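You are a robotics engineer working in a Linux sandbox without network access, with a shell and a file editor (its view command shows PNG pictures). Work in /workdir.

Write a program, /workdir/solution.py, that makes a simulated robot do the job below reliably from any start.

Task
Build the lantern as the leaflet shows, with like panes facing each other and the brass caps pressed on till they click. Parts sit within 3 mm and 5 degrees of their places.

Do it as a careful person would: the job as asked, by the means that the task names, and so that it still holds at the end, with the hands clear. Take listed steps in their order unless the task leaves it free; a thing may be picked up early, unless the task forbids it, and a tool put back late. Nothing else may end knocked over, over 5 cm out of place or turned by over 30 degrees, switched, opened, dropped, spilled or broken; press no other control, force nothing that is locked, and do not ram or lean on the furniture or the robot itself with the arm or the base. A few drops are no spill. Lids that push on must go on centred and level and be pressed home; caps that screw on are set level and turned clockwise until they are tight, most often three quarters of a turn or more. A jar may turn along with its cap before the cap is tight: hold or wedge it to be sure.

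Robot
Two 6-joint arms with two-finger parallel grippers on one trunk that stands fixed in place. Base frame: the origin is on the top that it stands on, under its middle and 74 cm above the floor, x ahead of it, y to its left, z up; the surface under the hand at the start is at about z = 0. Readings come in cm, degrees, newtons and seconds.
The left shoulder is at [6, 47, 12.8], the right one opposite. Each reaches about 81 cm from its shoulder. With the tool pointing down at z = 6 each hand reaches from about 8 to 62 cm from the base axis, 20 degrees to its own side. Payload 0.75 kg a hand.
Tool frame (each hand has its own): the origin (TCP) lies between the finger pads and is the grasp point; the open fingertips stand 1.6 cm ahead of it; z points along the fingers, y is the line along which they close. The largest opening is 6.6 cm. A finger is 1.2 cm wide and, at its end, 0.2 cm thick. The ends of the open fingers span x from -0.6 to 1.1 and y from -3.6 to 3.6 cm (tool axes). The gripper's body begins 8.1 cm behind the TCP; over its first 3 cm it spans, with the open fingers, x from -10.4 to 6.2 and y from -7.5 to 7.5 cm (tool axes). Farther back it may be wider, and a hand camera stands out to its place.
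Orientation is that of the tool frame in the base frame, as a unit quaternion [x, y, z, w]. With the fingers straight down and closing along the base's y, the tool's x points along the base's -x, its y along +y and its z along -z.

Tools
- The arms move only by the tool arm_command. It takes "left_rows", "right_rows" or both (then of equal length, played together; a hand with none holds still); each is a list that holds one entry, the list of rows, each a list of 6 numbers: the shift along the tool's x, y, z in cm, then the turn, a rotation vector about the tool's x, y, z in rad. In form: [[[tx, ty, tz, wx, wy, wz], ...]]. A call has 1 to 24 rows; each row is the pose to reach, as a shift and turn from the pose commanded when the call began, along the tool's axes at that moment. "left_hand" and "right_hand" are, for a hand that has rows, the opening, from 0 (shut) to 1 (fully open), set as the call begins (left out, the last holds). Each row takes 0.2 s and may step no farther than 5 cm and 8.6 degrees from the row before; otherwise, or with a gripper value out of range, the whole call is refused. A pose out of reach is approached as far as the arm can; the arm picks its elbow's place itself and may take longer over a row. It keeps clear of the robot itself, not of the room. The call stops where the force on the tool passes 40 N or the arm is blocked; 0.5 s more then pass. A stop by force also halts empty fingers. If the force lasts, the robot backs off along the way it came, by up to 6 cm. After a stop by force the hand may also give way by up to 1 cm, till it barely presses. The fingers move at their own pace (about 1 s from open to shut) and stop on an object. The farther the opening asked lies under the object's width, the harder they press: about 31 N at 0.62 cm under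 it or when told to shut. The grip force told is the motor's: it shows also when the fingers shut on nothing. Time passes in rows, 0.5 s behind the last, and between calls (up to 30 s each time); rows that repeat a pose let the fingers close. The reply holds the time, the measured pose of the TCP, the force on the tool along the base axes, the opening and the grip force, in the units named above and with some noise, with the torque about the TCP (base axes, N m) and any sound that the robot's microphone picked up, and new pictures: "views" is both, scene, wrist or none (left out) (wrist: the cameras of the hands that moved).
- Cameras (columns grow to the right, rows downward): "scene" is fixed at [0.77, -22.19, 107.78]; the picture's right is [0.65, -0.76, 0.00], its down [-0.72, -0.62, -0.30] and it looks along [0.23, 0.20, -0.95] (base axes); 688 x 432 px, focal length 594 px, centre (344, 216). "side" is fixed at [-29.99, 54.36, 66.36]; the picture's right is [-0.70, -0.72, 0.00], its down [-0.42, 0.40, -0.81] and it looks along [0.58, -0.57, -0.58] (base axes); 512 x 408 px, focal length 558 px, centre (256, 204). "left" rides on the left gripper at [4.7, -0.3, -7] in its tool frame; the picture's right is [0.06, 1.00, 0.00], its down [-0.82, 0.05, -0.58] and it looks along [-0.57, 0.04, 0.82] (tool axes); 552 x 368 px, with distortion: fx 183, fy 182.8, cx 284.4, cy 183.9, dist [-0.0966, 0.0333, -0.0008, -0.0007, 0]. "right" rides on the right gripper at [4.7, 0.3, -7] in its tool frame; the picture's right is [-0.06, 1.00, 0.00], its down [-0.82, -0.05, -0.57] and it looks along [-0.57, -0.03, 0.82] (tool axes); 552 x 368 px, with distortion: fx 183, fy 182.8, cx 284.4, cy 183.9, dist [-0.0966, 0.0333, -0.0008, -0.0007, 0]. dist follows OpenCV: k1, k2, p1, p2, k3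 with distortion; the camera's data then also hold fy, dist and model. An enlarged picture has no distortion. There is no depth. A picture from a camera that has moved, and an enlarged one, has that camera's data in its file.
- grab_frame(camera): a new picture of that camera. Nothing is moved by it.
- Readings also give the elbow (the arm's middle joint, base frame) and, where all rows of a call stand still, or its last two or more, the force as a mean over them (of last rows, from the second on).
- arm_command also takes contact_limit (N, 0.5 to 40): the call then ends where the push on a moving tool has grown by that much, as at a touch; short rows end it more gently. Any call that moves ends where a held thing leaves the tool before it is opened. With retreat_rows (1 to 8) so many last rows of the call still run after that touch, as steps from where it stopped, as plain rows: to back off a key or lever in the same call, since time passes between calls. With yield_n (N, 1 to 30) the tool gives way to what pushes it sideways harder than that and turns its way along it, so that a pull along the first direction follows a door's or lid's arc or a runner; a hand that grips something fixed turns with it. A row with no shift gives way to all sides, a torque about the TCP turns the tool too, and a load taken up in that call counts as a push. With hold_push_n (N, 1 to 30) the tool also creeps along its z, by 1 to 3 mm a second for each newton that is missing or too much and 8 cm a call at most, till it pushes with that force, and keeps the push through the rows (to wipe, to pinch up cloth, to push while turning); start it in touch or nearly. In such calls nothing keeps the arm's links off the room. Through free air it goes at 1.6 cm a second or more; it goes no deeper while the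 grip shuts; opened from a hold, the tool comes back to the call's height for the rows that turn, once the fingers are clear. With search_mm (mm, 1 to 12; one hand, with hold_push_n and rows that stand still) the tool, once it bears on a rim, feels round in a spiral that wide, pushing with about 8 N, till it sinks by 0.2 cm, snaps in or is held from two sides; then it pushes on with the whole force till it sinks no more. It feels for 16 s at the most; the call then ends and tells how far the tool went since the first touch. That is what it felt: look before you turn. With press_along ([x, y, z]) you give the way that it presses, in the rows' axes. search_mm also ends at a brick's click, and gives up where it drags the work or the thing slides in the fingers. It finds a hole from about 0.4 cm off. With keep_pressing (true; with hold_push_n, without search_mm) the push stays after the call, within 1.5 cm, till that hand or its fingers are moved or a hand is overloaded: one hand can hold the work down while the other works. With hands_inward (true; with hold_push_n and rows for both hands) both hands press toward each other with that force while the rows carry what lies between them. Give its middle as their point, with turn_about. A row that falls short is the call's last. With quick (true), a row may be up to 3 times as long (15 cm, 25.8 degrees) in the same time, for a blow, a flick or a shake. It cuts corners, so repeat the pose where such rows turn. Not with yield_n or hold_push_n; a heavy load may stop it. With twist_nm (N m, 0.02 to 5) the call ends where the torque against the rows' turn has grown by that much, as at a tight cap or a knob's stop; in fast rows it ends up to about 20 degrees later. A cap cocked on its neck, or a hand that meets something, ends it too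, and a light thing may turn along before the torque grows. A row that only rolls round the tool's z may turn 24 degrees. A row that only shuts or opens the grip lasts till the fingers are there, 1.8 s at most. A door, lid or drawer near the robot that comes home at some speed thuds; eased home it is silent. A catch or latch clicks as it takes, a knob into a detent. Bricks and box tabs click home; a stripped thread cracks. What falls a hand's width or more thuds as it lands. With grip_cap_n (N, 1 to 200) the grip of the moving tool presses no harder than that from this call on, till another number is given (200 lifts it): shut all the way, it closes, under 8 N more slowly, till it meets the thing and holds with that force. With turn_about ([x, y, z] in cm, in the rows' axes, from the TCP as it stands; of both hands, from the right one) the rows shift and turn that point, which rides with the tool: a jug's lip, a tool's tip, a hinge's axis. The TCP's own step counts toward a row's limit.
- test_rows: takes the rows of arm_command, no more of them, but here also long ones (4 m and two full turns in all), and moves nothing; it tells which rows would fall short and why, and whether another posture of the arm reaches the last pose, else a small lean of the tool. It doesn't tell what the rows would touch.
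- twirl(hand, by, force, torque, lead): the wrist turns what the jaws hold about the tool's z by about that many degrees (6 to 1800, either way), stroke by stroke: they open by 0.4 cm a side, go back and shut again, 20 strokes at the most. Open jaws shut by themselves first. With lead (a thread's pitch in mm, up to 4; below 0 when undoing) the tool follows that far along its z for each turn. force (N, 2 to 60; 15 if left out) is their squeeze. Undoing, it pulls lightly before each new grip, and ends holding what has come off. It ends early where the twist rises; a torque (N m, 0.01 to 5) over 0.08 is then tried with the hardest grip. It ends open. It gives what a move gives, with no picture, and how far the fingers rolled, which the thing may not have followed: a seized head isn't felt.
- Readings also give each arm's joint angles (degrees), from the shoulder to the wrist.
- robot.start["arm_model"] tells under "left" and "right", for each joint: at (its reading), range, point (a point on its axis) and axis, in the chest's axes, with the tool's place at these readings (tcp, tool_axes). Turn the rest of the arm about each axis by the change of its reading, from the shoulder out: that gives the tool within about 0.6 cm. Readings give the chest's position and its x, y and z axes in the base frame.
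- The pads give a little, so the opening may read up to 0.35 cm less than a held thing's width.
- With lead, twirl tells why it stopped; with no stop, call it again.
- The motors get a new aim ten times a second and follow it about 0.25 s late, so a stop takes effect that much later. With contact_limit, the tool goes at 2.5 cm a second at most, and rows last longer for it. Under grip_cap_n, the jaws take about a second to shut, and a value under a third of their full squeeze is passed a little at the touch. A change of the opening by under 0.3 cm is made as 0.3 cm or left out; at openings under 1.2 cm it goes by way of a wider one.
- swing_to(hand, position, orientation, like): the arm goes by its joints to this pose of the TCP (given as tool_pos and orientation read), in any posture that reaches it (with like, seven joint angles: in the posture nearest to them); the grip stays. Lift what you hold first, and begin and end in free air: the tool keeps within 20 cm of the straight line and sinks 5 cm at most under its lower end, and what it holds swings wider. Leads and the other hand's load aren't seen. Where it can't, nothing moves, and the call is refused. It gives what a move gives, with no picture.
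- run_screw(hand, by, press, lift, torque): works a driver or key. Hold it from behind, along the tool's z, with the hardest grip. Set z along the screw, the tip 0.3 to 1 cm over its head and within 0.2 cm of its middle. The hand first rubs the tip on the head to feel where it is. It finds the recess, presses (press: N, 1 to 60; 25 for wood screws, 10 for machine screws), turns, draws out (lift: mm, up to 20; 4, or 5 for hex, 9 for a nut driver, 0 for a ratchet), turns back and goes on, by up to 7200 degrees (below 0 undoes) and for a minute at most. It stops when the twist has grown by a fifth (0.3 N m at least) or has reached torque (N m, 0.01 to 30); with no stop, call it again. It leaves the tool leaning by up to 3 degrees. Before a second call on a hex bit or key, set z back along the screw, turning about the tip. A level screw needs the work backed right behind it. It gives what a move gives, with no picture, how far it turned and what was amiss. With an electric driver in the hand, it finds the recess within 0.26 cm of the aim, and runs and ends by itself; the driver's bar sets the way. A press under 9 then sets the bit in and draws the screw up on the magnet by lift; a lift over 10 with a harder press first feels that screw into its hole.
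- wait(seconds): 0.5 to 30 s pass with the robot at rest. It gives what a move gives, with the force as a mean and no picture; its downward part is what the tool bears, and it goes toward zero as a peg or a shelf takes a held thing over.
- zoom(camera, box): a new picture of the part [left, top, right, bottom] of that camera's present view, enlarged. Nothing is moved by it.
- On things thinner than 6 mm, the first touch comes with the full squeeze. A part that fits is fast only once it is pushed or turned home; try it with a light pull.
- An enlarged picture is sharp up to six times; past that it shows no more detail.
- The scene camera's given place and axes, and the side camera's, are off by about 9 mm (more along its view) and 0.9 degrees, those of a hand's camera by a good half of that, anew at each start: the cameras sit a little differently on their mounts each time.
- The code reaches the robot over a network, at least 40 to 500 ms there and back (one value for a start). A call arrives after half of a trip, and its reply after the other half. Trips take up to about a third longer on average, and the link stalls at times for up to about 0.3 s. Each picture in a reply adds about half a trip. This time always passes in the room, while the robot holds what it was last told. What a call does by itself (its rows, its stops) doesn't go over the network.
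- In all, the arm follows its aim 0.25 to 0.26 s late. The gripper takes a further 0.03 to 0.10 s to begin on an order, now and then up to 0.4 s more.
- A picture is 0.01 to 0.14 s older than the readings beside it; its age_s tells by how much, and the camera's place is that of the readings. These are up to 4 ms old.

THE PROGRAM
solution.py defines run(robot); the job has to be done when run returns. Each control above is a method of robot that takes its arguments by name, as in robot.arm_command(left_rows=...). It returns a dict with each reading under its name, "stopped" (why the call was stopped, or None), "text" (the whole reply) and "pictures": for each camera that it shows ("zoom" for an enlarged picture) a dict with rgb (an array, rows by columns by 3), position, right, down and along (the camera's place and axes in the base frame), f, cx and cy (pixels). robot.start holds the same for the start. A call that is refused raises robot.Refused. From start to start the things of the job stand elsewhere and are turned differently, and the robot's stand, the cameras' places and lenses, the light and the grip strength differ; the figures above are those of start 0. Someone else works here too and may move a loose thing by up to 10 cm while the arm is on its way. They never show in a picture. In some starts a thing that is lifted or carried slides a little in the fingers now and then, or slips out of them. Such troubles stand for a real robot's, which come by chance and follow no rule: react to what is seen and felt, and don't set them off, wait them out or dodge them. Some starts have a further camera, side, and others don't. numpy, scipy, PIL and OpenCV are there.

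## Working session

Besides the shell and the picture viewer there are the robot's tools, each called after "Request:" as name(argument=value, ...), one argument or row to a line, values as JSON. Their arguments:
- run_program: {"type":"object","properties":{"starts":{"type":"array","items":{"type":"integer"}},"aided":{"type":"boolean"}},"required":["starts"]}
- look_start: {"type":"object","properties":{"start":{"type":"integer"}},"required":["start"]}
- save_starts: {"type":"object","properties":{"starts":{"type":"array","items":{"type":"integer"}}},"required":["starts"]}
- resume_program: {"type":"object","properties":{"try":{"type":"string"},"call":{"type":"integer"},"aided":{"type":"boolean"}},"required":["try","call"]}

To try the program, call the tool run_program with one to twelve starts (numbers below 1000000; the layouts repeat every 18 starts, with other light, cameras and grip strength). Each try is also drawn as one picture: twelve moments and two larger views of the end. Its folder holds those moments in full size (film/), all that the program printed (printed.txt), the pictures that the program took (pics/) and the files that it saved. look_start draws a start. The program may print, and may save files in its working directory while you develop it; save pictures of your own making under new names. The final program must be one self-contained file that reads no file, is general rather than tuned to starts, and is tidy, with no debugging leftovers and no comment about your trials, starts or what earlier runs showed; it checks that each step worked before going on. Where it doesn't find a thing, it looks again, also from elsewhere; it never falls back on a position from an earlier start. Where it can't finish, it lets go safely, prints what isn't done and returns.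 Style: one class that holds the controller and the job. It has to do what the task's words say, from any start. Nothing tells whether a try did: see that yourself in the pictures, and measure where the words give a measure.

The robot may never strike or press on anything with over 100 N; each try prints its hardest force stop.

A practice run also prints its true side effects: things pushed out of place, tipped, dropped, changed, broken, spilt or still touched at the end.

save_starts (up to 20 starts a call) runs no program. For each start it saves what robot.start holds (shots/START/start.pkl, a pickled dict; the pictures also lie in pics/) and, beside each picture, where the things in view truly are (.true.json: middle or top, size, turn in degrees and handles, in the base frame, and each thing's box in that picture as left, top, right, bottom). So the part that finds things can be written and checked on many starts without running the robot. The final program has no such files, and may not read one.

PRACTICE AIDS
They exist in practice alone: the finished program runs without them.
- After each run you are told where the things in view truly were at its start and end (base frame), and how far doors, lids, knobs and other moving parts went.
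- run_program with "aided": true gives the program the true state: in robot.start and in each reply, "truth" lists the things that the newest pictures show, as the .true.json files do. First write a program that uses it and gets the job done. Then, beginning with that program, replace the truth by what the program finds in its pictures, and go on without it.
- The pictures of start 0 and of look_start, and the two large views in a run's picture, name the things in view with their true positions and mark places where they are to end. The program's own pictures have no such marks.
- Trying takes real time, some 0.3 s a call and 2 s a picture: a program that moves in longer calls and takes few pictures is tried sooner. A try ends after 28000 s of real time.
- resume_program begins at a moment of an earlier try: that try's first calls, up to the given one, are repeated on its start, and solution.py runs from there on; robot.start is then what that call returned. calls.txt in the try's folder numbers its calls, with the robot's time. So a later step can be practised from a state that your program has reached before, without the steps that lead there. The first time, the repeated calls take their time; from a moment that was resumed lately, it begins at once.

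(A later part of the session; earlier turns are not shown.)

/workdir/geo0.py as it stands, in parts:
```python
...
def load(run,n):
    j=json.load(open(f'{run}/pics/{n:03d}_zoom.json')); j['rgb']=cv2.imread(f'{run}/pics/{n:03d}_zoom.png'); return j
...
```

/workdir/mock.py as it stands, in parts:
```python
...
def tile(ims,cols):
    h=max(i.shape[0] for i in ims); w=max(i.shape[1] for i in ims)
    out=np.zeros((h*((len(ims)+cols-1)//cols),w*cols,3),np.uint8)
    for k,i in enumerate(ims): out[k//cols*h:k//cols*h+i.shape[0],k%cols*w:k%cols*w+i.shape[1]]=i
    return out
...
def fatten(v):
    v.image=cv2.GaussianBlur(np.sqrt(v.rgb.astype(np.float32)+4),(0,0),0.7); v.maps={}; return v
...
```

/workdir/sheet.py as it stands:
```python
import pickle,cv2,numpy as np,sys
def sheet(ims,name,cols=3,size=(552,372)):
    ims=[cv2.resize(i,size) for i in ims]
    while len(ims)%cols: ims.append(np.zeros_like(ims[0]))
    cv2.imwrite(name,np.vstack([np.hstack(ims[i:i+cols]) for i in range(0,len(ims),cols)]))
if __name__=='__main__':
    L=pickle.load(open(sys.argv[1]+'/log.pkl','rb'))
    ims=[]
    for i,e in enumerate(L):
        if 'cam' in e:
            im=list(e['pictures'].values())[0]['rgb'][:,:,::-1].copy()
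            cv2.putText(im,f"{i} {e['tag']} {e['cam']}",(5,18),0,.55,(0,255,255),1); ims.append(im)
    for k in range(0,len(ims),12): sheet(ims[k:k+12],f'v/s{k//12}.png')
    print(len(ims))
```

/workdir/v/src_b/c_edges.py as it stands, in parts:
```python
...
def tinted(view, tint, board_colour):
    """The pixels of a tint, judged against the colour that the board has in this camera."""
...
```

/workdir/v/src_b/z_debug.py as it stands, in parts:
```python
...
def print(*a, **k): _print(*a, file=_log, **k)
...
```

```bash
cd /workdir; cat src/j_job.py src/y_run.py src/z_debug.py x5.py x9.py; cat ev.sh lg.sh pv.py mock.py
```

```text
    # ------------------------------------------------------------ getting a part to its site

    def site(self, part, where, doubts=(), sink=None, over=0.0, snaps=False):
        """A place for a part: its pose, what that depends on, and how high the part comes in."""
        sink = HANDLING[part.kind].sink if sink is None else sink
        return Record(where=where, doubts=list(doubts), sink=sink, rise=sink + over + 1.2, snaps=snaps)

    def plan_to(self, part, site, start=None):
        return self.plan(part, self.turns(part, site.where()), site.rise, start)

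    def stopovers(self, part):
        """Free places where the part can be put down to be taken afresh, the handiest first."""
        if part.kind == "post":
            poses = [T @ at(0, 0, 0, yaw) for T in POST_RACK for yaw in SQUARE]
        elif part.kind in ROUND:
            places = sorted(itertools.product(range(-22, 6, 2), range(-36, 37, 2)),
                            key=lambda p: np.hypot(p[0] + 6, abs(p[1]) - 20) + 0.1 * abs(p[1] - part.T[1, 3]))
            poses = [at(x, y, floor_under(np.array([[x, y, 2.0]]), self.bodies)[0]) for x, y in places]
        else:
            poses = PANE_RACK if part.kind == "pane" else [FRAME_REST]
        others, found = [b for b in self.without(part) if b.kind not in ("table", "board")], []
        for T in poses:
            body = Record(shape=part.shape, T=T)
            if part.kind in ROUND:
                floor = floor_under(apply(T, ring(part.shape.radius + 1.5, 3, sides=12)), self.bodies)
                if np.ptp(floor) > 0.05 or any(np.linalg.norm((T - F)[:3, 3]) < 7 for F in found + [part.T]):
                    continue
            if least_gap([body], others, 3.0) >= 3.0:
                found.append(T)
            if len(found) == (6 if part.kind in ROUND else 16):
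                break
        return found

    def rearrange(self, part, site, limit=np.inf):
        """Puts a part down from where it is easier to take to its site. Tells whether it tried."""
        stops = [self.site(part, T.copy, sink=RACK_DEPTH) for T in self.stopovers(part)]
        options = []
        for stop in stops:
            second = self.plan_to(part, site, stop.where())
            first = second and second.cost < limit and self.plan_to(part, stop)
            if first:
                options.append((first.cost + second.cost, first, stop))
        if not options and part.kind in ("cap", "candle") and part.T[2, 2] < 0.7:
            for stop, heading in itertools.product(stops[:3], (0, 45, -45)):
                lying = stop.where() @ at(0, 0, HANDLING[part.kind].width / 2, heading) @ pose(spin(1, -90))
                stop = self.site(part, lying.copy, sink=RACK_DEPTH)
                first = self.plan_to(part, stop)
                if first:
                    options.append((first.cost + abs(heading) / 90, first, stop))
        if options:
            _, plan, stop = min(options, key=lambda option: option[0])
            print("REARRANGE", part.kind, part.T[:3, 3], stop.where()[:3, 3], stop.where()[:3, 2], plan.arm.name, round(plan.cost, 2), plan.grasp[:3, 2].round(2))  #D
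            if self.carry(part, plan, stop):
                part.misses = []
        return bool(options)

    def fit(self, part, site):
        """Takes a part to its site, by way of another place if no single grasp will do."""
        for _ in range(8):
            if part.lost and not self.search(part, part.haunts):
                return False
            if self.is_at(part, site) and not site.snaps:
                break
            plan = self.plan_to(part, site)
            print("FIT", part.kind, part.T[:3, 3], plan and (plan.arm.name, round(plan.cost, 2), plan.grasp[:3, 2].round(2), plan.grasp[:3, 0].round(2)))  #D
            if (plan is None or plan.cost > 4) and self.rearrange(part, site, plan.cost - 1.5 if plan else np.inf):
                continue
            if plan is None:
                part.lost, part.haunts = True, [part.T]
            elif self.carry(part, plan, site):
                break
        else:
            return False
        part.placed, part.lost = True, False
        return True

    # ------------------------------------------------------------ the sites in the lantern

    def base_doubt(self):
        return [(self.base, spread((0.08, 0.08, 0.01), (0.03, 0.03, 0.5)))]

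    def post_doubts(self, corners):
        return [(self.posts[corner], spread((0.04, 0.04, 0.02), (0.3, 0.3, 1.5))) for corner in corners]

    def frame_doubt(self):
        return [(self.frame, spread((0.06, 0.06, 0.03), (0.2, 0.2, 0.5)))]

    def socket_site(self, post, corner):
        """A post's place, with its grooves facing its neighbours."""
        T = at(*POST_PITCH * np.array(corner), BASE_HEIGHT, 90 + 90 * CORNERS.index(corner))
        return self.site(post, lambda: self.base.T @ T, self.base_doubt())

    def groove_site(self, pane, corners):
        posts = [self.posts[corner] for corner in corners]

        def where():
            ends = [apply(a.T, (0, 0, POST_HEIGHT)) + 0.8 * max(a.T[:3, 0], -a.T[:3, 1], key=(b.T - a.T)[:3, 3].dot)
                    for a, b in (posts, posts[::-1])]
            x, y, _ = ends[1] - ends[0]
            return at(*np.mean(ends, 0)[:2], self.base.T[2, 3] + BASE_HEIGHT, np.degrees(np.arctan2(y, x)))

        return self.site(pane, where, self.base_doubt() + self.post_doubts(corners), over=PIN_HEIGHT - 0.5)

    def pin_site(self, cap, corner):
        return self.site(cap, lambda: at(*apply(self.posts[corner].T, (0, 0, POST_HEIGHT + FRAME_HEIGHT))),
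                         self.base_doubt() + self.frame_doubt() + self.post_doubts([corner]), snaps=True)

    # ------------------------------------------------------------ the leaflet's steps

    def get_ready(self):
        """Finds the kit, calibrates both arms on it and finds the loose parts."""
        self.find_board()
        for arm in self.arms:
            self.take_aim(arm, arm.q + (0, -4, 0, 0, 0, 0))
        for arm in self.arms:
            self.travel(arm, self.home(arm), 5.0, FULL_OPENING)
        views = []
        for arm in self.arms:
            views += self.calibrate(arm)
            if len(arm.sightings) < 5:
                return False
            if arm is self.arms[0]:
                self.robot_pose[:] = self.robot_pose @ at(*arm.calibration[8:10], 0)
                arm.calibration[8:10] = 0
        views = [view for view in views if view.match > 0.5] + next(self.overviews())
        panes = sorted(self.all_of("pane"), key=lambda pane: self.tint_share(pane, views, "teal")
                       - self.tint_share(pane, views, "orange"))
        for pane, tint in zip(panes, ("orange", "orange", "teal", "teal")):
            pane.tint = tint
        for part in (self.lid, self.candle, *self.caps):
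            self.search(part, views=views)
        return True

    def make_room(self):
        """Moves caps and lid away that could hardly be taken once the lantern stands."""
        for part in (self.lid, *self.caps):
            if part.lost or np.linalg.norm((part.T - self.base.T)[:2, 3]) > 19:
                continue
            top = self.base.T @ at(0, 0, BASE_HEIGHT + POST_HEIGHT + FRAME_HEIGHT)
            site, now = self.site(part, top.copy), self.bodies
            self.bodies = [b for b in now if b.kind not in ("post", "pane", "frame")] + [Record(shape=LANTERN, T=self.base.T)]
            plan = self.plan_to(part, site)
            self.bodies = now
            print("ROOM", part.kind, part.T[:3, 3], plan and round(plan.cost, 2))  #D
            if plan is None or plan.cost > 2.5:
                self.rearrange(part, site)

    def put_candle(self):
        recess = at(0, 0, BASE_HEIGHT - RECESS_DEPTH)
        return self.fit(self.candle, self.site(self.candle, lambda: self.base.T @ recess, self.base_doubt()))

    def stand_posts(self):
        for corner in ((1, -1), (-1, -1), (1, 1), (-1, 1)):
            self.make_room()
            posts = [post for post in self.all_of("post") if not post.placed]
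            plans = [self.plan_to(post, self.socket_site(post, corner)) for post in posts]
            post = self.posts[corner] = posts[np.argmin([plan.cost if plan else 99 - p.T[1, 3] for p, plan in zip(posts, plans)])]
            if not self.fit(post, self.socket_site(post, corner)):
                return False
        return True

    def slide_in_panes(self):
        """Goes round the lantern, taking the two colours in turn."""
        last = None
        for corners in (((-1, 1), (1, 1)), ((1, -1), (1, 1)), ((-1, -1), (1, -1)), ((-1, -1), (-1, 1))):
            pane = max((p for p in self.all_of("pane") if not p.placed and p.tint != last), key=lambda p: p.T[1, 3])
            if not self.fit(pane, self.groove_site(pane, corners)):
                return False
            last = pane.tint
        return True

    def lay_frame(self):
        def where():
            middle = np.mean([apply(post.T, (0, 0, POST_HEIGHT + 1.5)) for post in self.posts.values()], 0)
            return pose(self.base.T[:3, :3], (*middle[:2], self.base.T[2, 3] + BASE_HEIGHT + POST_HEIGHT))

        return self.fit(self.frame, self.site(self.frame, where, self.base_doubt() + self.post_doubts(CORNERS)))

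    def press_on_caps(self):
        costs = {}
        for (k, cap), corner in itertools.product(enumerate(self.caps), CORNERS):
            plan = not cap.lost and self.plan_to(cap, self.pin_site(cap, corner))
            costs[k, corner] = min(plan.cost, 6) if plan else 6
        corners = min(itertools.permutations(CORNERS), key=lambda order: sum(costs[pair] for pair in enumerate(order)))
        return all([self.fit(self.caps[k], self.pin_site(self.caps[k], corner))
                    for k, corner in sorted(enumerate(corners), key=costs.get)])

    def put_lid(self):
        hole = at(0, 0, FRAME_HEIGHT - PLUG_HEIGHT)
        return self.fit(self.lid, self.site(self.lid, lambda: self.frame.T @ hole,
                                            self.base_doubt() + self.frame_doubt(), over=1.5))

    def build(self):
        steps = [("find the kit", self.get_ready), ("set the candle in the base", self.put_candle),
                 ("stand the posts", self.stand_posts), ("slide in the panes", self.slide_in_panes),
                 ("lay the top frame on", self.lay_frame), ("press the caps on", self.press_on_caps),
                 ("put the lid on", self.put_lid)]
        try:
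            while steps and steps[0][1]():
                steps.pop(0)
        except self.robot.Refused as refusal:
            print("The robot refused a call:", refusal)
        for arm in self.arms:
            if arm.held:
                self.put_back(arm)
            self.travel(arm, self.home(arm))
        print("Not done: " + ", ".join(name for name, _ in steps) + "." if steps else "The lantern is built.")


def run(robot):
    LanternBuilder(robot).build()

# ======== development hooks
import pickle, time, os, traceback, copy
np.set_printoptions(precision=2, suppress=True, linewidth=200)
DBG = Record(n=0, clock=0, me=None, save=True)
def overlay(view, bodies, sc=1, step=4, col=(0, 255, 0), im=None):
    if im is None: im = cv2.resize(view.rgb[:, :, ::-1], None, fx=sc, fy=sc, interpolation=cv2.INTER_CUBIC)
    for b in bodies:
        p, d = visible_edges(view, b, bodies, step)
        for u in project(view, apply(b.T, p)) * sc: im[int(u[1]), int(u[0])] = col
    return im
def deg6(o): return np.r_[o[:3], np.degrees(o[3:])]
def slim(v):
    return Record(**{k: x for k, x in vars(v).items() if k not in ('maps', 'image')})
_adjust = adjust
def adjust(views, bodies, free, *a, **k):
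    _adjust(views, bodies, free, *a, **k)
    if not DBG.save: return
    DBG.n += 1
    os.makedirs('ov', exist_ok=True)
    print('  [%d] t=%.0f' % (DBG.n, DBG.clock), ' '.join('%s %.2f/%d d%.2f' % (v.name, v.match, v.count, np.linalg.norm(offset(v.T, v.prior)[:3])) for v in views),
          '|', ' '.join('%s %.2f/%d %s' % (b.kind, b.match, b.count, deg6(offset(b.T, b.prior))) for b in free))
    cv2.imwrite('ov/%03d.jpg' % DBG.n, np.hstack([cv2.copyMakeBorder(overlay(v, bodies), 0, max(w.size[1] for w in views) - v.size[1], 0, 0, 0) for v in views]), [cv2.IMWRITE_JPEG_QUALITY, 92, cv2.IMWRITE_JPEG_SAMPLING_FACTOR, cv2.IMWRITE_JPEG_SAMPLING_FACTOR_444])
_read = LanternBuilder.read
def read(self, reply):
    DBG.clock = reply['clock']; DBG.last = reply
    extra = [l for l in reply['text'].split('\n') if l.strip() and not (l.startswith(('left_', 'right_', 'chest', 'clock')) or 'joints allow' in l or 'stops so far' in l)]
    if reply['stopped'] or extra: print('  !! t=%.0f' % DBG.clock, reply['stopped'], extra)
    _read(self, reply)
LanternBuilder.read = read
def quiet(name):
    f = getattr(LanternBuilder, name)
    def g(self, *a, **k):
        old, DBG.save = DBG.save, False
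        try: return f(self, *a, **k)
        finally: DBG.save = old
    setattr(LanternBuilder, name, g)
quiet('find_board')
import sys
_log = open('log.txt', 'w', buffering=1)
_print = print
def print(*a, **k): _print(*a, file=_log, **k)
def add_truth(me):
    th = me.robot.start['truth']; b = np.array([t for t in th if t['name'] == 'lantern base'][0]['centre']) * [1, 1, 0]
    for t in th:
        k = t['name'].split()[-1]
        if k in ROUND and t['tilt'] < 45: me.add(k, at(*(np.array(t['centre']) - b - UP * t['size'][2] / 2)))
def dump(me, name='state.pkl', **more):
    more.update(board_colours=me.board_colours)
    pickle.dump(dict(bodies=me.bodies, arms=me.arms, robot_pose=me.robot_pose, cameras=me.cameras, **more), open(name, 'wb'))

def tell_truth(me, body):
    th = DBG.truth
    if not th: return
    o = DBG.origin
    near = [t for t in th if t['name'].split()[-1] == body.kind]
    if not near: return
    c = apply(body.T, body.shape.centre)
    t = min(near, key=lambda t: np.linalg.norm(np.array(t['centre']) - o - c))
    print('      truth', body.kind, np.array(t['centre']) - o, 'yaw', t['yaw'], 'tilt', t['tilt'], '| est', c, 'yaw %.1f tilt %.1f' % (np.degrees(np.arctan2(body.T[1, 0], body.T[0, 0])), angle_between(body.T[:3, 2], UP)))
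DBG.truth = None
_look = LanternBuilder.look
def look(self, *a, **k):
    zoom = self.robot.zoom
    def z(**kw):
        r = zoom(**kw); DBG.truth = r.get('truth'); DBG.clock = r.get('clock', DBG.clock); return r
    self.robot = Record(start=self.robot.start, zoom=z, real=self.robot)
    try: return _look(self, *a, **k)
    finally: self.robot = self.robot.real
LanternBuilder.look = look
_measure = LanternBuilder.measure
def measure(self, views, doubts):
    _measure(self, views, doubts)
    if DBG.save and doubts: tell_truth(self, doubts[0][0])
LanternBuilder.measure = measure
def traced(name):
    f = getattr(LanternBuilder, name)
    def g(self, *a, **k):
        t0, c0 = DBG.clock, time.process_time()
        r = f(self, *a, **k)
        print('  <%s> t=%.0f..%.0f cpu %.1f -> %s' % (name, t0, DBG.clock, time.process_time() - c0, r if isinstance(r, (bool, float, np.bool_, type(None))) else '.'))
        return r
    setattr(LanternBuilder, name, g)
for _n in ('take', 'put', 'sits', 'settle', 'travel', 'post_hand', 'examine'): traced(_n)

_likeliest = LanternBuilder.likeliest
def likeliest(self, part, views, guesses, doubt):
    old, DBG.save = DBG.save, False
    try: s = _likeliest(self, part, views, guesses, doubt)
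    finally: DBG.save = old
    if DBG.save:
        print('   likeliest', part.kind, len(guesses), 'score %.2f tint %.2f' % (s, self.tint_share(part, views)), apply(part.T, part.shape.centre), part.T[:3, 2], [v.name for v in views])
        DBG.n += 1
        if len(guesses) > 1: pickle.dump(dict(views=[slim(v) for v in views], guesses=guesses, doubt=doubt, part=part, bodies=self.bodies, colours=self.board_colours), open('ov/like%03d.pkl' % DBG.n, 'wb'))
        else: cv2.imwrite('ov/%03d_%s.jpg' % (DBG.n, part.kind), np.hstack([cv2.copyMakeBorder(overlay(v, [part]), 0, max(w.size[1] for w in views) - v.size[1], 0, 0, 0) for v in views]), [cv2.IMWRITE_JPEG_QUALITY, 92, cv2.IMWRITE_JPEG_SAMPLING_FACTOR, cv2.IMWRITE_JPEG_SAMPLING_FACTOR_444])
    return s
LanternBuilder.likeliest = likeliest

class Counting:
    def __init__(self, robot, n=0): self.real, self.start, self.Refused = robot, robot.start, robot.Refused; DBG.calls = n
    def __getattr__(self, name):
        f = getattr(self.real, name)
        def g(**k):
            DBG.calls += 1; return f(**k)
        return g
def snapshot(me):
    os.makedirs('st', exist_ok=True)
    pickle.dump({k: v for k, v in vars(me).items() if k != 'robot' and not callable(v)}, open('st/%04d.pkl' % DBG.calls, 'wb')); print('STATE', DBG.calls, 't=%.0f' % DBG.clock)
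def restore(robot, run, n):
    me = LanternBuilder.__new__(LanternBuilder); vars(me).update(pickle.load(open('/workdir/runs/%s/st/%04d.pkl' % (run, n), 'rb')))
    me.robot = Counting(robot, n); return me
_fit = LanternBuilder.fit
def fit(self, part, site):
    if DBG.save: snapshot(self)
    return _fit(self, part, site)
LanternBuilder.fit = fit
for _n in ('press', 'search', 'fit'): traced(_n)
def guarded(robot, job, me=None):
    me = me or LanternBuilder(Counting(robot)); t0 = time.process_time()
    th = robot.start.get('truth')
    if th:
        b = [t for t in th if t['name'] == 'lantern base']
        DBG.origin = np.array(b[0]['centre'] if b else inverse(me.robot_pose)[:3, 3].round(1)) * [1, 1, 0]
    try: job(me)
    except Exception: traceback.print_exc(file=_log); _print('EXC')
    finally:
        snapshot(me); L = open('log.txt').read()
        _print([l for l in L.split('\n') if l.startswith(('Not done', 'The lantern'))], 'snaps', L.count('heard: snap'), 'cpu %.0f' % (time.process_time() - t0))
def resumed(robot):
    import glob
    for f in sorted(glob.glob('/workdir/runs/*/st/*.pkl'), reverse=True):
        run, n = f.split('/')[3], int(f[-8:-4])
        try: C = [l.split() for l in open('/workdir/runs/%s/calls.txt' % run) if l[0].isdigit()]
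        except OSError: continue
        c = [c for c in C if int(c[0]) == n]
        if c and abs(float(c[0][1]) - robot.start.get('clock', -1)) < 0.06:
            me = restore(robot, run, n)
            if abs(me.arms[0].q - np.delete(robot.start['left_joint angles'], 2)).max() < 0.5: print('RESUMED', run, n); return me
def resumed_named(robot):
    return restore(robot, *[f(x) for f, x in zip((str, int), open('/workdir/v/n').read().split())])
def run(robot): guarded(robot, lambda me: me.build())
def job(me):
    me.press_on_caps()
    for a in me.arms: me.travel(a, me.home(a))
    me.look('scene'); _print([(t['centre'][2], t['tilt']) for t in DBG.truth or [] if 'cap' in t['name']])
    _print(' '.join(' '.join(l.split()[:2]) if 'snap' not in l else 'SNAP' for l in open('log.txt') if l.strip().startswith(('press', 'FIT', '!!', 'RESET'))))
def run(robot): guarded(robot, job, resumed(robot) or resumed_named(robot))
#!/bin/bash
# unusual events of runs
for d in "$@"; do echo "== $d"; grep -E '^(FIT|REARR|Not|Trace)|!!|<(take|put|sits|search|fit)>.*False|Error' $d/log.txt | grep -v -E "None \['heard: snap'\]" | sed -E 's/np.float64//; s/array//g; s/ +/ /g; s/cpu [0-9.]+ //' | awk '/^FIT/{last=$2; next} /!!/{print "  ["last"]" substr($0,1,95); next} {print "  ["last"]" substr($0,1,60)}'; done
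#!/bin/bash
# brief log
grep -E '^(FIT|REARR|Not|The l|Trace)|!!|<(take|put|sits|search|fit)>.*False|<search>|press [0-9]|Error' $1/log.txt | sed -E 's/np.float64//; s/array//g; s/ +/ /g' | awk '/^FIT/{print substr($0,1,58); next} /!!/{print substr($0,1,110); next} {print substr($0,1,110)}'
import sys,cv2,numpy as np,glob
from sheet import sheet
d=sys.argv[1]; ims=[]
for n in sys.argv[2:]:
    f=glob.glob(f'{d}/pics/{int(n):03d}_*.png')
    if not f: continue
    im=cv2.imread(f[0]); cv2.putText(im,n,(5,28),0,1,(0,255,255),2); ims.append(im)
sheet(ims,'v/pv.png',cols=4,size=(400,270))
# kinematic stand-in for the robot, for planner tests
import pickle,json,glob,time,sys,os
src=''.join(open(f).read() for f in sorted(glob.glob('/workdir/src/[a-y]_*.py')))
exec(compile(src,'built','exec')); open('/tmp/built.py','w').write(src)
np.set_printoptions(precision=2,suppress=True,linewidth=200)
def truths(s):
    th={}
    for f in sorted(glob.glob(f'/workdir/shots/{s}/pics/*.true.json')):
        for t in json.load(open(f))['things']: th[(t['name'],tuple(t['centre']))]=t
    return list(th.values())
def overlay(view,bodies,sc=1,step=4,col=(0,255,0),im=None):
    if im is None: im=cv2.resize(view.rgb[:,:,::-1],None,fx=sc,fy=sc,interpolation=cv2.INTER_CUBIC)
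    for b in bodies:
        p,d=visible_edges(view,b,bodies,step)
        for u in project(view,apply(b.T,p))*sc: im[int(u[1]),int(u[0])]=col
    return im
def tile(ims,cols):
    h=max(i.shape[0] for i in ims); w=max(i.shape[1] for i in ims)
    out=np.zeros((h*((len(ims)+cols-1)//cols),w*cols,3),np.uint8)
    for k,i in enumerate(ims): out[k//cols*h:k//cols*h+i.shape[0],k%cols*w:k%cols*w+i.shape[1]]=i
    return out
def deg6(o): return np.r_[o[:3],np.degrees(o[3:])]
def fatten(v):
    v.image=cv2.GaussianBlur(np.sqrt(v.rgb.astype(np.float32)+4),(0,0),0.7); v.maps={}; return v
def builder(s):
    return LanternBuilder(Record(start=pickle.load(open(f'/workdir/shots/{s%18}/start.pkl','rb'))))
def loose(s):
    th=truths(s%18); b=np.array([t for t in th if t['name']=='lantern base'][0]['centre'])*[1,1,0]
    L=[Record(kind=t['name'].split()[-1],c=np.array(t['centre'])-b,tilt=t['tilt'],yaw=t['yaw']) for t in th if t['name'] in('battery candle','brass cap','lantern lid')]
    if s%18==15: L.append(Record(kind='cap',c=np.array([44.4,-32.7,1.0])-b,tilt=0,yaw=0))
    return L
```

```bash
cd /workdir; ls runs | tr '\n' ' '; echo; ls runs/036_start216 runs/036_start216/ov | tail -40; grep -n "" runs/036_start216/log.txt | tail -60 | cut -c1-220
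```

```text
002_start3 003_start0 004_start0 005_start0 006_start0 007_start0 008_start0 008_start1 008_start20 009_start0 009_start15 009_start17 009_start3 009_start5 009_start8 010_start0 010_start2 011_start0 012_start0 013_start0 014_start10 014_start13 014_start15 014_start17 014_start3 014_start5 015_start1 015_start10 015_start17 015_start3 015_start4 015_start5 016_start5 017_start5 018_start110 018_start114 018_start115 018_start116 018_start117 018_start119 018_start120 018_start121 018_start122 018_start123 018_start124 018_start125 019_start7 020_start200 020_start201 020_start202 020_start203 020_start204 020_start205 021_start200 021_start201 021_start202 021_start203 021_start204 021_start205 022_start201 023_start201 024_start201 025_start201 026_start201 027_start201 028_start204 029_start119 030_start124 031_start119 032_start119 033_start206 033_start207 033_start208 034_start207 035_start119 036_start209 036_start210 036_start211 036_start212 036_start213 036_start214 036_start215 036_start216 036_start217 036_start218 036_start219 036_start220 
140.jpg
141.jpg
142.jpg
143.jpg
144.jpg
145.jpg
146.jpg
147.jpg
148.jpg
149.jpg
151_pane.jpg
152.jpg
154_pane.jpg
155.jpg
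157_pane.jpg
158.jpg
160_pane.jpg
161.jpg
163_pane.jpg
like036.pkl
like039.pkl
like042.pkl
like045.pkl
like048.pkl
like051.pkl
like100.pkl
like103.pkl
like106.pkl
like109.pkl
like112.pkl
like125.pkl
like128.pkl
like131.pkl
like134.pkl
like137.pkl
like150.pkl
like153.pkl
like156.pkl
like159.pkl
like162.pkl
404:  [136] t=842 scene 0.59/882 d0.31 right 0.59/579 d0.14 | 
405:   likeliest pane 24 score 0.14 tint 0.24 [  0.05 -23.1    3.9 ] [-0.93  0.31 -0.2 ] ['scene', 'right']
406:   likeliest pane 1 score 0.13 tint 0.24 [  0.06 -23.15   3.85] [-0.93  0.32 -0.19] ['scene', 'right']
407:  <examine> t=825..842 cpu 6.9 -> False
408:  <travel> t=842..852 cpu 0.2 -> True
409:  [139] t=852 left 0.67/771 d0.05 | 
410:  <travel> t=852..856 cpu 0.1 -> True
411:  [140] t=856 left 0.68/622 d0.05 | 
412:  <travel> t=856..860 cpu 0.1 -> True
413:  [141] t=860 left 0.67/398 d0.03 | 
414:  <travel> t=860..864 cpu 0.1 -> True
415:  [142] t=864 left 0.62/462 d0.03 | 
416:  <travel> t=864..868 cpu 0.1 -> True
417:  [143] t=868 left 0.66/485 d0.02 | 
418:  <travel> t=868..874 cpu 0.2 -> True
419:  <travel> t=874..877 cpu 0.1 -> True
420:  [144] t=877 right 0.67/875 d0.06 | 
421:  <travel> t=877..883 cpu 0.2 -> True
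422:  [145] t=883 right 0.63/407 d0.03 | 
423:  <travel> t=883..888 cpu 0.2 -> True
424:  [146] t=888 right 0.61/382 d0.04 | 
425:  <travel> t=888..894 cpu 0.2 -> True
426:  [147] t=894 right 0.58/453 d0.04 | 
427:  <travel> t=894..899 cpu 0.2 -> True
428:  [148] t=899 right 0.64/528 d0.01 | 
429:  <travel> t=899..904 cpu 0.2 -> True
430:  <post_hand> t=904..912 cpu 1.4 -> True
431:  <post_hand> t=912..922 cpu 2.0 -> True
432:  [149] t=922 right 0.52/589 d0.09 left 0.46/415 d0.07 | 
433:   likeliest pane 24 score 0.36 tint 0.39 [  6.39 -21.51   3.26] [-0.03 -1.    0.05] ['right', 'left']
434:   likeliest pane 1 score 0.36 tint 0.41 [  6.26 -21.49   3.14] [-0.02 -1.    0.04] ['right', 'left']
435:  <examine> t=904..922 cpu 7.4 -> False
436:  <post_hand> t=922..922 cpu 1.0 -> True
437:  <post_hand> t=922..922 cpu 0.6 -> True
438:  [152] t=922 right 0.53/597 d0.13 left 0.43/427 d0.17 | 
439:   likeliest pane 24 score 0.43 tint 0.00 [  8.72 -22.2    1.77] [1.   0.   0.06] ['right', 'left']
440:   likeliest pane 1 score 0.44 tint 0.00 [  8.62 -22.22   1.82] [0.99 0.   0.14] ['right', 'left']
441:  <examine> t=922..922 cpu 5.4 -> False
442:  <post_hand> t=922..922 cpu 1.1 -> True
443:  [155] t=922 scene 0.57/890 d0.34 right 0.56/579 d0.13 | 
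444:   likeliest pane 24 score 0.34 tint 0.35 [  4.96 -20.96   3.91] [-0.99  0.    0.16] ['scene', 'right']
445:   likeliest pane 1 score 0.17 tint 0.36 [  5.08 -21.06   3.84] [-0.96  0.    0.27] ['scene', 'right']
446:  <examine> t=922..922 cpu 5.5 -> False
447:  <post_hand> t=922..922 cpu 1.0 -> True
448:  <post_hand> t=922..922 cpu 0.5 -> True
449:  [158] t=922 right 0.51/541 d0.09 left 0.38/349 d0.14 | 
450:   likeliest pane 20 score 0.53 tint 0.72 [  6.57 -26.63   3.18] [-1.    0.   -0.08] ['right', 'left']
451:   likeliest pane 1 score 0.50 tint 0.65 [  6.51 -26.63   3.04] [-1.    0.   -0.02] ['right', 'left']
452:  <examine> t=922..922 cpu 4.8 -> False
453:  <post_hand> t=922..956 cpu 1.3 -> True
454:  [161] t=956 scene 0.54/452 d0.14 side 0.49/408 d0.63 right 0.54/636 d0.07 | 
455:   likeliest pane 24 score 0.17 tint 0.00 [ 18.84 -30.79   1.7 ] [ 0.  1. -0.] ['scene', 'side', 'right']
456:   likeliest pane 1 score 0.17 tint 0.00 [ 18.81 -30.84   1.76] [0.02 1.   0.01] ['scene', 'side', 'right']
457:  <examine> t=922..956 cpu 7.7 -> False
458:  <search> t=661..956 cpu 111.5 -> False
459:  <fit> t=642..956 cpu 112.6 -> False
460:  <travel> t=956..972 cpu 0.6 -> True
461:  <travel> t=972..977 cpu 0.2 -> True
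462:Not done: slide in the panes, lay the top frame on, press the caps on, put the lid on.
463:STATE 412 t=977
```

```bash
cd /workdir; cat runs/036_start216/printed.txt | tail -30 | cut -c1-600; ls runs/036_start216/film runs/036_start216/pics | tail -50; ls runs/015_start17 runs/015_start17/film
```

```text
['Not done: slide in the panes, lay the top frame on, press the caps on, put the lid on.'] snaps 0 cpu 277
411_zoom.json
411_zoom.png
412_zoom.json
412_zoom.png
413_zoom.json
413_zoom.png
416_zoom.json
416_zoom.png
419_zoom.json
419_zoom.png
421_zoom.json
421_zoom.png
423_zoom.json
423_zoom.png
425_zoom.json
425_zoom.png
427_zoom.json
427_zoom.png
430_zoom.json
430_zoom.png
432_zoom.json
432_zoom.png
434_zoom.json
434_zoom.png
436_zoom.json
436_zoom.png
439_zoom.json
439_zoom.png
442_zoom.json
442_zoom.png
445_zoom.json
445_zoom.png
446_zoom.json
446_zoom.png
447_zoom.json
447_zoom.png
448_zoom.json
448_zoom.png
449_zoom.json
449_zoom.png
450_zoom.json
450_zoom.png
451_zoom.json
451_zoom.png
452_zoom.json
452_zoom.png
453_zoom.json
453_zoom.png
457_zoom.json
457_zoom.png
runs/015_start17:
calls.txt
film
film.png
log.txt
ov
pics
printed.txt
solution.py
st

runs/015_start17/film:
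00_0s.png
01_43s.png
02_87s.png
03_131s.png
04_217s.png
05_309s.png
06_383s.png
07_557s.png
08_778s.png
09_961s.png
10_1125s.png
11_1251s.png
```

```bash
cd /workdir; ls runs/036_start216/pics | grep png | tr '\n' ' ' | tail -c 900; python3 - <<'E'
import cv2,glob,numpy as np
from sheet import sheet
fs=sorted(glob.glob('runs/036_start216/pics/*.png'))
sel=[f for f in fs if int(f.split('/')[-1][:3]) in (445,446,448,450,451,452,453,434,436)]
ims=[cv2.imread(f) for f in sel]
for im,f in zip(ims,sel): cv2.putText(im,f.split('/')[-1][:3],(5,28),0,1,(0,255,255),2)
sheet(ims,'v/pv.png',cols=3,size=(552,368))
E
```

```text
ng 310_zoom.png 320_zoom.png 321_zoom.png 322_zoom.png 326_zoom.png 327_zoom.png 328_zoom.png 334_zoom.png 339_zoom.png 340_zoom.png 342_zoom.png 349_zoom.png 351_zoom.png 355_zoom.png 356_zoom.png 357_zoom.png 358_zoom.png 359_zoom.png 360_zoom.png 362_zoom.png 365_zoom.png 366_zoom.png 367_zoom.png 368_zoom.png 369_zoom.png 371_zoom.png 374_zoom.png 376_zoom.png 378_zoom.png 379_zoom.png 381_zoom.png 383_zoom.png 385_zoom.png 388_zoom.png 392_zoom.png 394_zoom.png 396_zoom.png 398_zoom.png 401_zoom.png 405_zoom.png 406_zoom.png 407_zoom.png 408_zoom.png 409_zoom.png 411_zoom.png 412_zoom.png 413_zoom.png 416_zoom.png 419_zoom.png 421_zoom.png 423_zoom.png 425_zoom.png 427_zoom.png 430_zoom.png 432_zoom.png 434_zoom.png 436_zoom.png 439_zoom.png 442_zoom.png 445_zoom.png 446_zoom.png 447_zoom.png 448_zoom.png 449_zoom.png 450_zoom.png 451_zoom.png 452_zoom.png 453_zoom.png 457_zoom.png 
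```

View /workdir/v/pv.png

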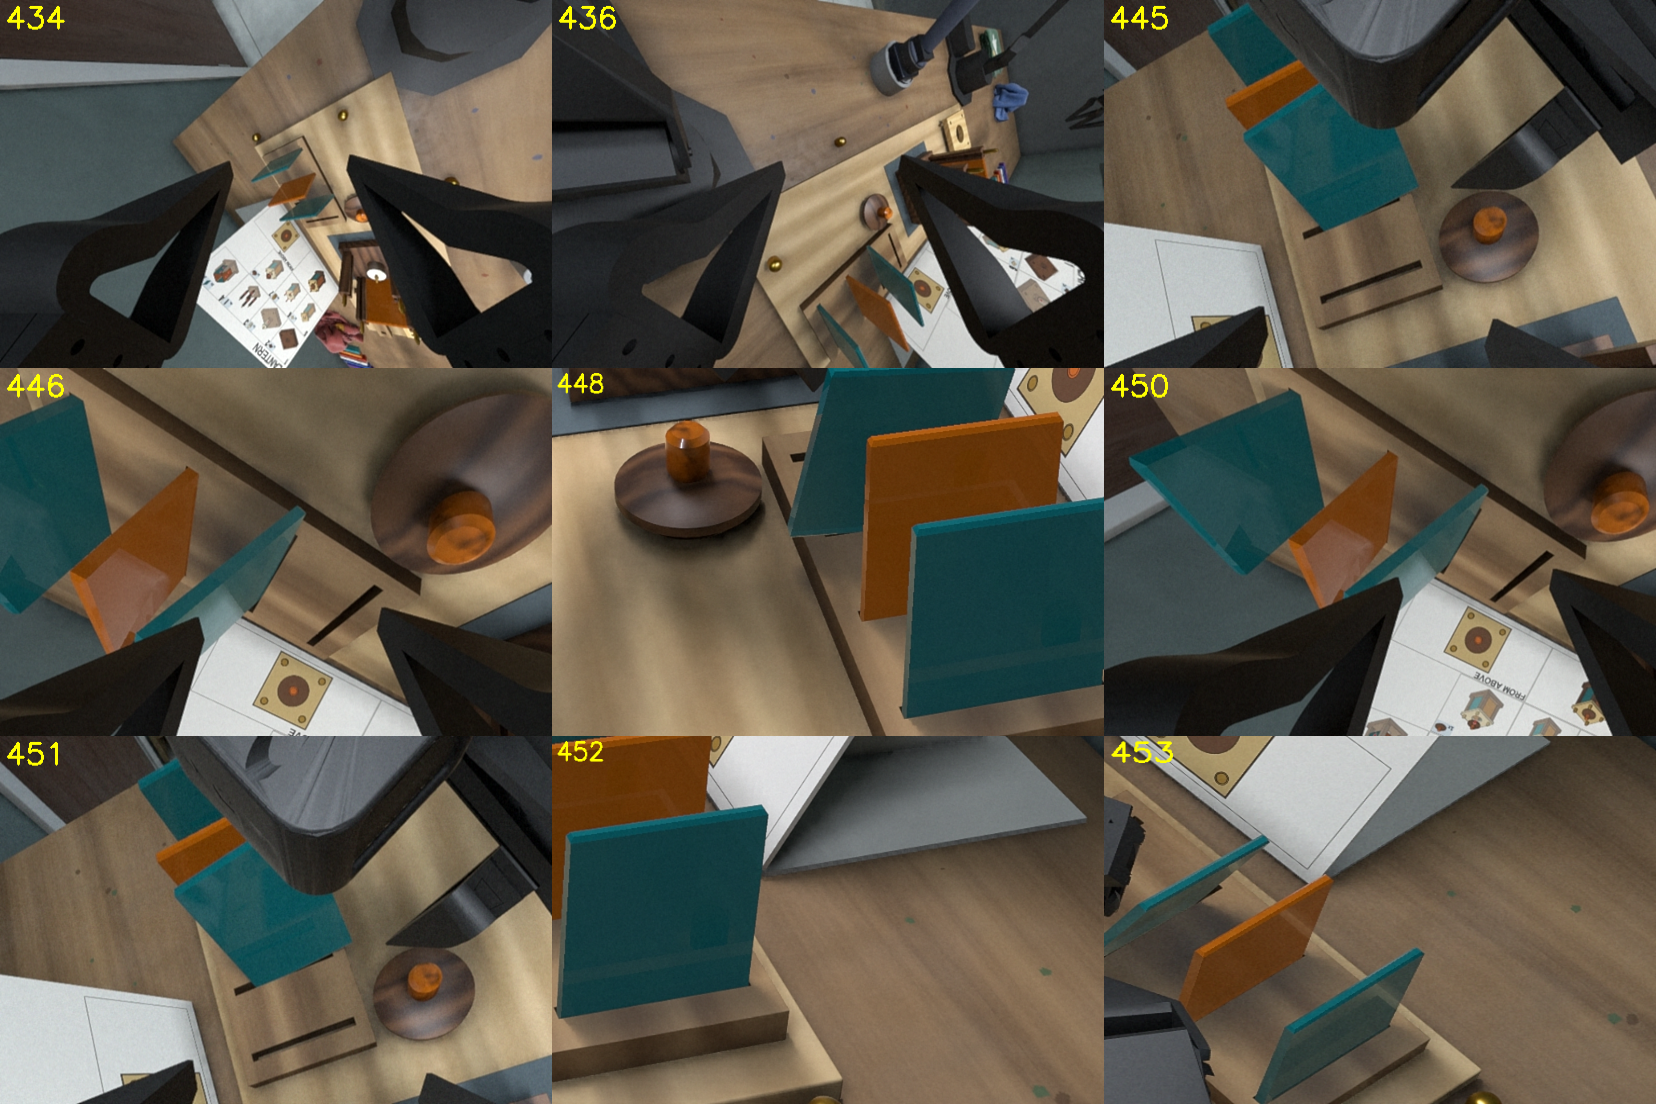

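View /workdir/runs/015_start17/film.png

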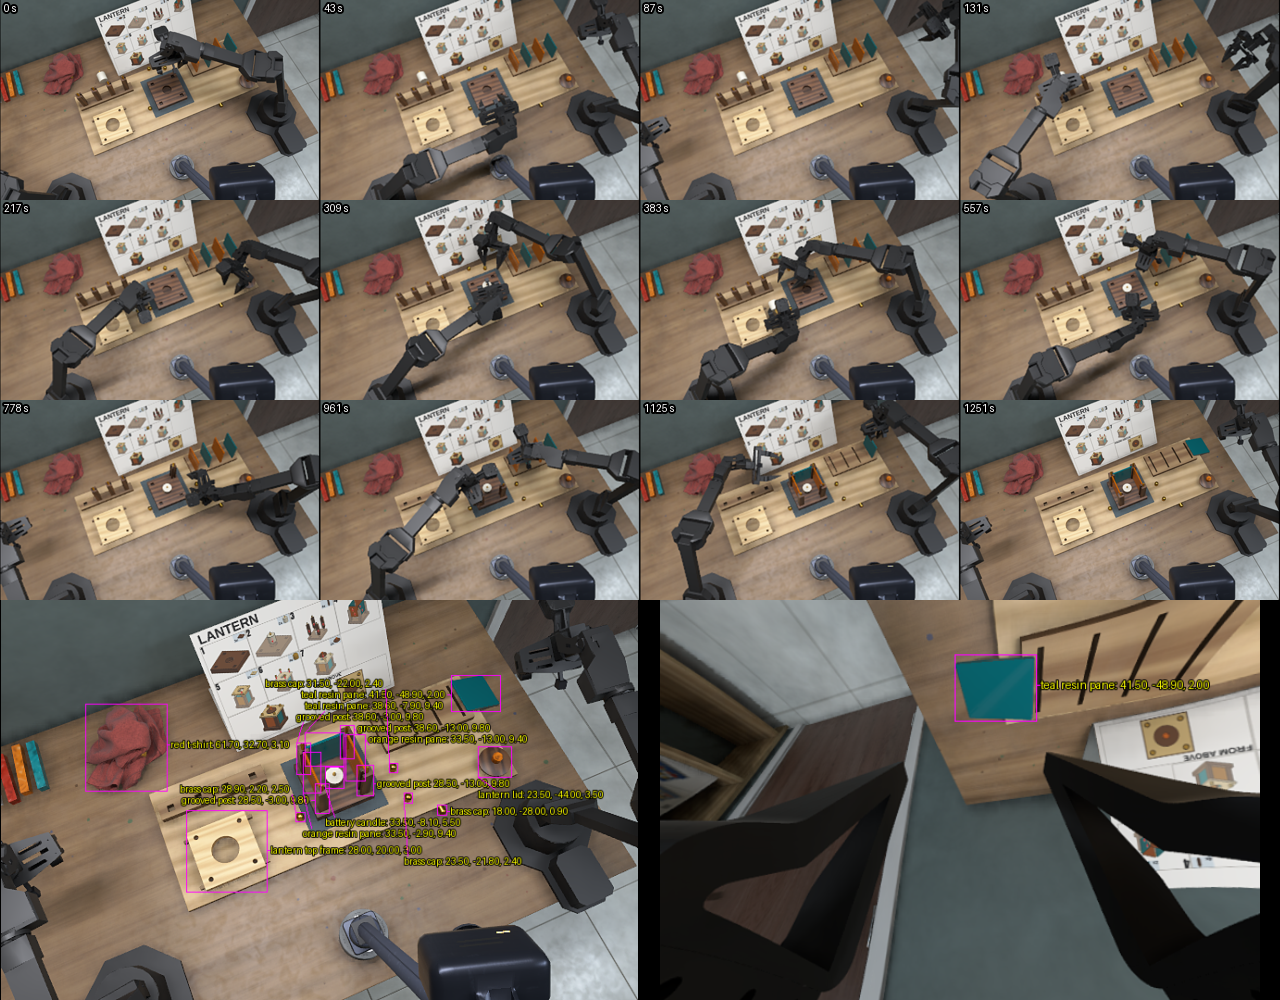

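```bash
cd /workdir; for d in runs/0{15,18,21,33,36}_*; do grep -H -E "left the|slip|leaves|thud|dropped|lost" $d/log.txt 2>/dev/null | head -3 | cut -c1-250; done; grep -n -B12 -A12 "t=660" runs/036_start216/log.txt | cut -c1-200 | head -60; sed -n '/^33[0-9] /p;/^34[0-2] /p' runs/036_start216/calls.txt | cut -c1-200
```

```text
runs/015_start17/log.txt:  !! t=1134 stopped in row 5 (right hand): the held thing left the tool; the commanded pose is now the measured one ['stopped in row 5 (right hand): the held thing left the tool; the commanded pose is now the measured one']
runs/018_start117/log.txt:  !! t=973 stopped in row 12 (right hand): the held thing left the tool; the commanded pose is now the measured one ['heard: thud', 'stopped in row 12 (right hand): the held thing left the tool; the commanded pose is now the
runs/018_start119/log.txt:  !! t=890 stopped in row 6 (right hand): the held thing left the tool; the commanded pose is now the measured one ['stopped in row 6 (right hand): the held thing left the tool; the commanded pose is now the measured one']
runs/036_start216/log.txt:  !! t=660 stopped in row 5 (right hand): the held thing left the tool; the commanded pose is now the measured one ['stopped in row 5 (right hand): the held thing left the tool; the commanded pose is now the measured one']
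runs/036_start217/log.txt:  !! t=888 stopped in row 9 (left hand): the held thing left the tool; the commanded pose is now the measured one ['stopped in row 9 (left hand): the held thing left the tool; the commanded pose is now the measured one']
runs/036_start220/log.txt:  !! t=715 stopped in row 9 (right hand): the held thing left the tool; the commanded pose is now the measured one ['stopped in row 9 (right hand): the held thing left the tool; the commanded pose is now the measured one']
302-  <sits> t=642..642 cpu 1.1 -> True
303-  <fit> t=579..642 cpu 5.9 -> True
304-STATE 299 t=642
305-FIT pane [  7.5 -22.7   1.4] ('right', np.float64(0.22), array([ 0.26,  0.  , -0.97]), array([-0.97,  0.  , -0.26]))
306-  <travel> t=642..648 cpu 0.1 -> True
307-  [89] t=648 right 0.61/725 d0.11 | pane 0.68/75 [-0.    0.02 -0.    0.07 -0.04  0.03]
308-      truth pane [  7.5 -22.7   6.6] yaw 0.0 tilt 0 | est [  7.49 -22.69   6.6 ] yaw 0.0 tilt 0.1
309-   inspect pane 0.68 0.76
310-  <settle> t=648..651 cpu 0.0 -> 0.07371747925217736
311-  <settle> t=651..653 cpu 0.0 -> 0.11310544059132506
312-   shut 0.51
313-  <take> t=642..655 cpu 0.7 -> True
314:  !! t=660 stopped in row 5 (right hand): the held thing left the tool; the commanded pose is now the measured one ['stopped in row 5 (right hand): the held thing left the tool; the commanded pose
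315-  <travel> t=658..661 cpu 0.4 -> False
316-  <put> t=658..661 cpu 0.4 -> False
317-  <post_hand> t=661..665 cpu 0.7 -> True
318-  [90] t=665 scene 0.57/961 d0.36 right 0.51/593 d0.06 | 
319-   likeliest pane 1 score 0.46 tint 0.79 [  7.31 -23.21   5.98] [0.04 0.1  0.99] ['scene', 'right']
320-   likeliest pane 1 score 0.48 tint 0.79 [  7.32 -23.04   5.77] [0.01 0.16 0.99] ['scene', 'right']
321-  <examine> t=661..665 cpu 1.9 -> False
322-  <travel> t=665..670 cpu 0.1 -> True
323-  <travel> t=670..674 cpu 0.2 -> True
324-  [93] t=674 scene 0.58/1104 d0.19 | 
325-  [94] t=674 scene 0.60/1397 d0.27 | 
326-  [95] t=674 scene 0.65/1272 d0.35 | 
330 717.0 s arm_command
331 717.3 s zoom
332 721.9 s arm_command
333 722.1 s zoom
334 729.6 s arm_command
335 729.9 s zoom
336 730.9 s zoom
337 741.0 s arm_command
338 741.3 s zoom
339 745.6 s arm_command
340 745.9 s zoom
341 751.7 s arm_command
342 752.0 s zoom
```

```bash
cd /workdir; cat > t15.py <<'E'
from mock import *
ims=[]
for f in ['036_start216/ov/like100.pkl','036_start216/ov/like125.pkl','036_start216/ov/like153.pkl','036_start214/ov/like036.pkl','036_start210/ov/like036.pkl']:
    try: D=pickle.load(open('runs/'+f,'rb'))
    except Exception as e: print(f,e); continue
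    for v in D['views'][:2]:
        fatten(v); c=np.median(D['colours'].get(v.name) or D['colours']['scene'],0)
        im=v.rgb[:,:,::-1].copy(); o=im//3
        o[tinted(v,'teal',c)]=(255,255,0); o[tinted(v,'orange',c)]=(0,100,255); o[tinted(v,'brass',c)]=(0,255,255)
        ims+= [cv2.resize(im,(414,276)),cv2.resize(o,(414,276))]
cv2.imwrite('v/pv.png',tile(ims,4))
E
python3 t15.py
```

```text
036_start214/ov/like036.pkl [Errno 2] No such file or directory: 'runs/036_start214/ov/like036.pkl'
```

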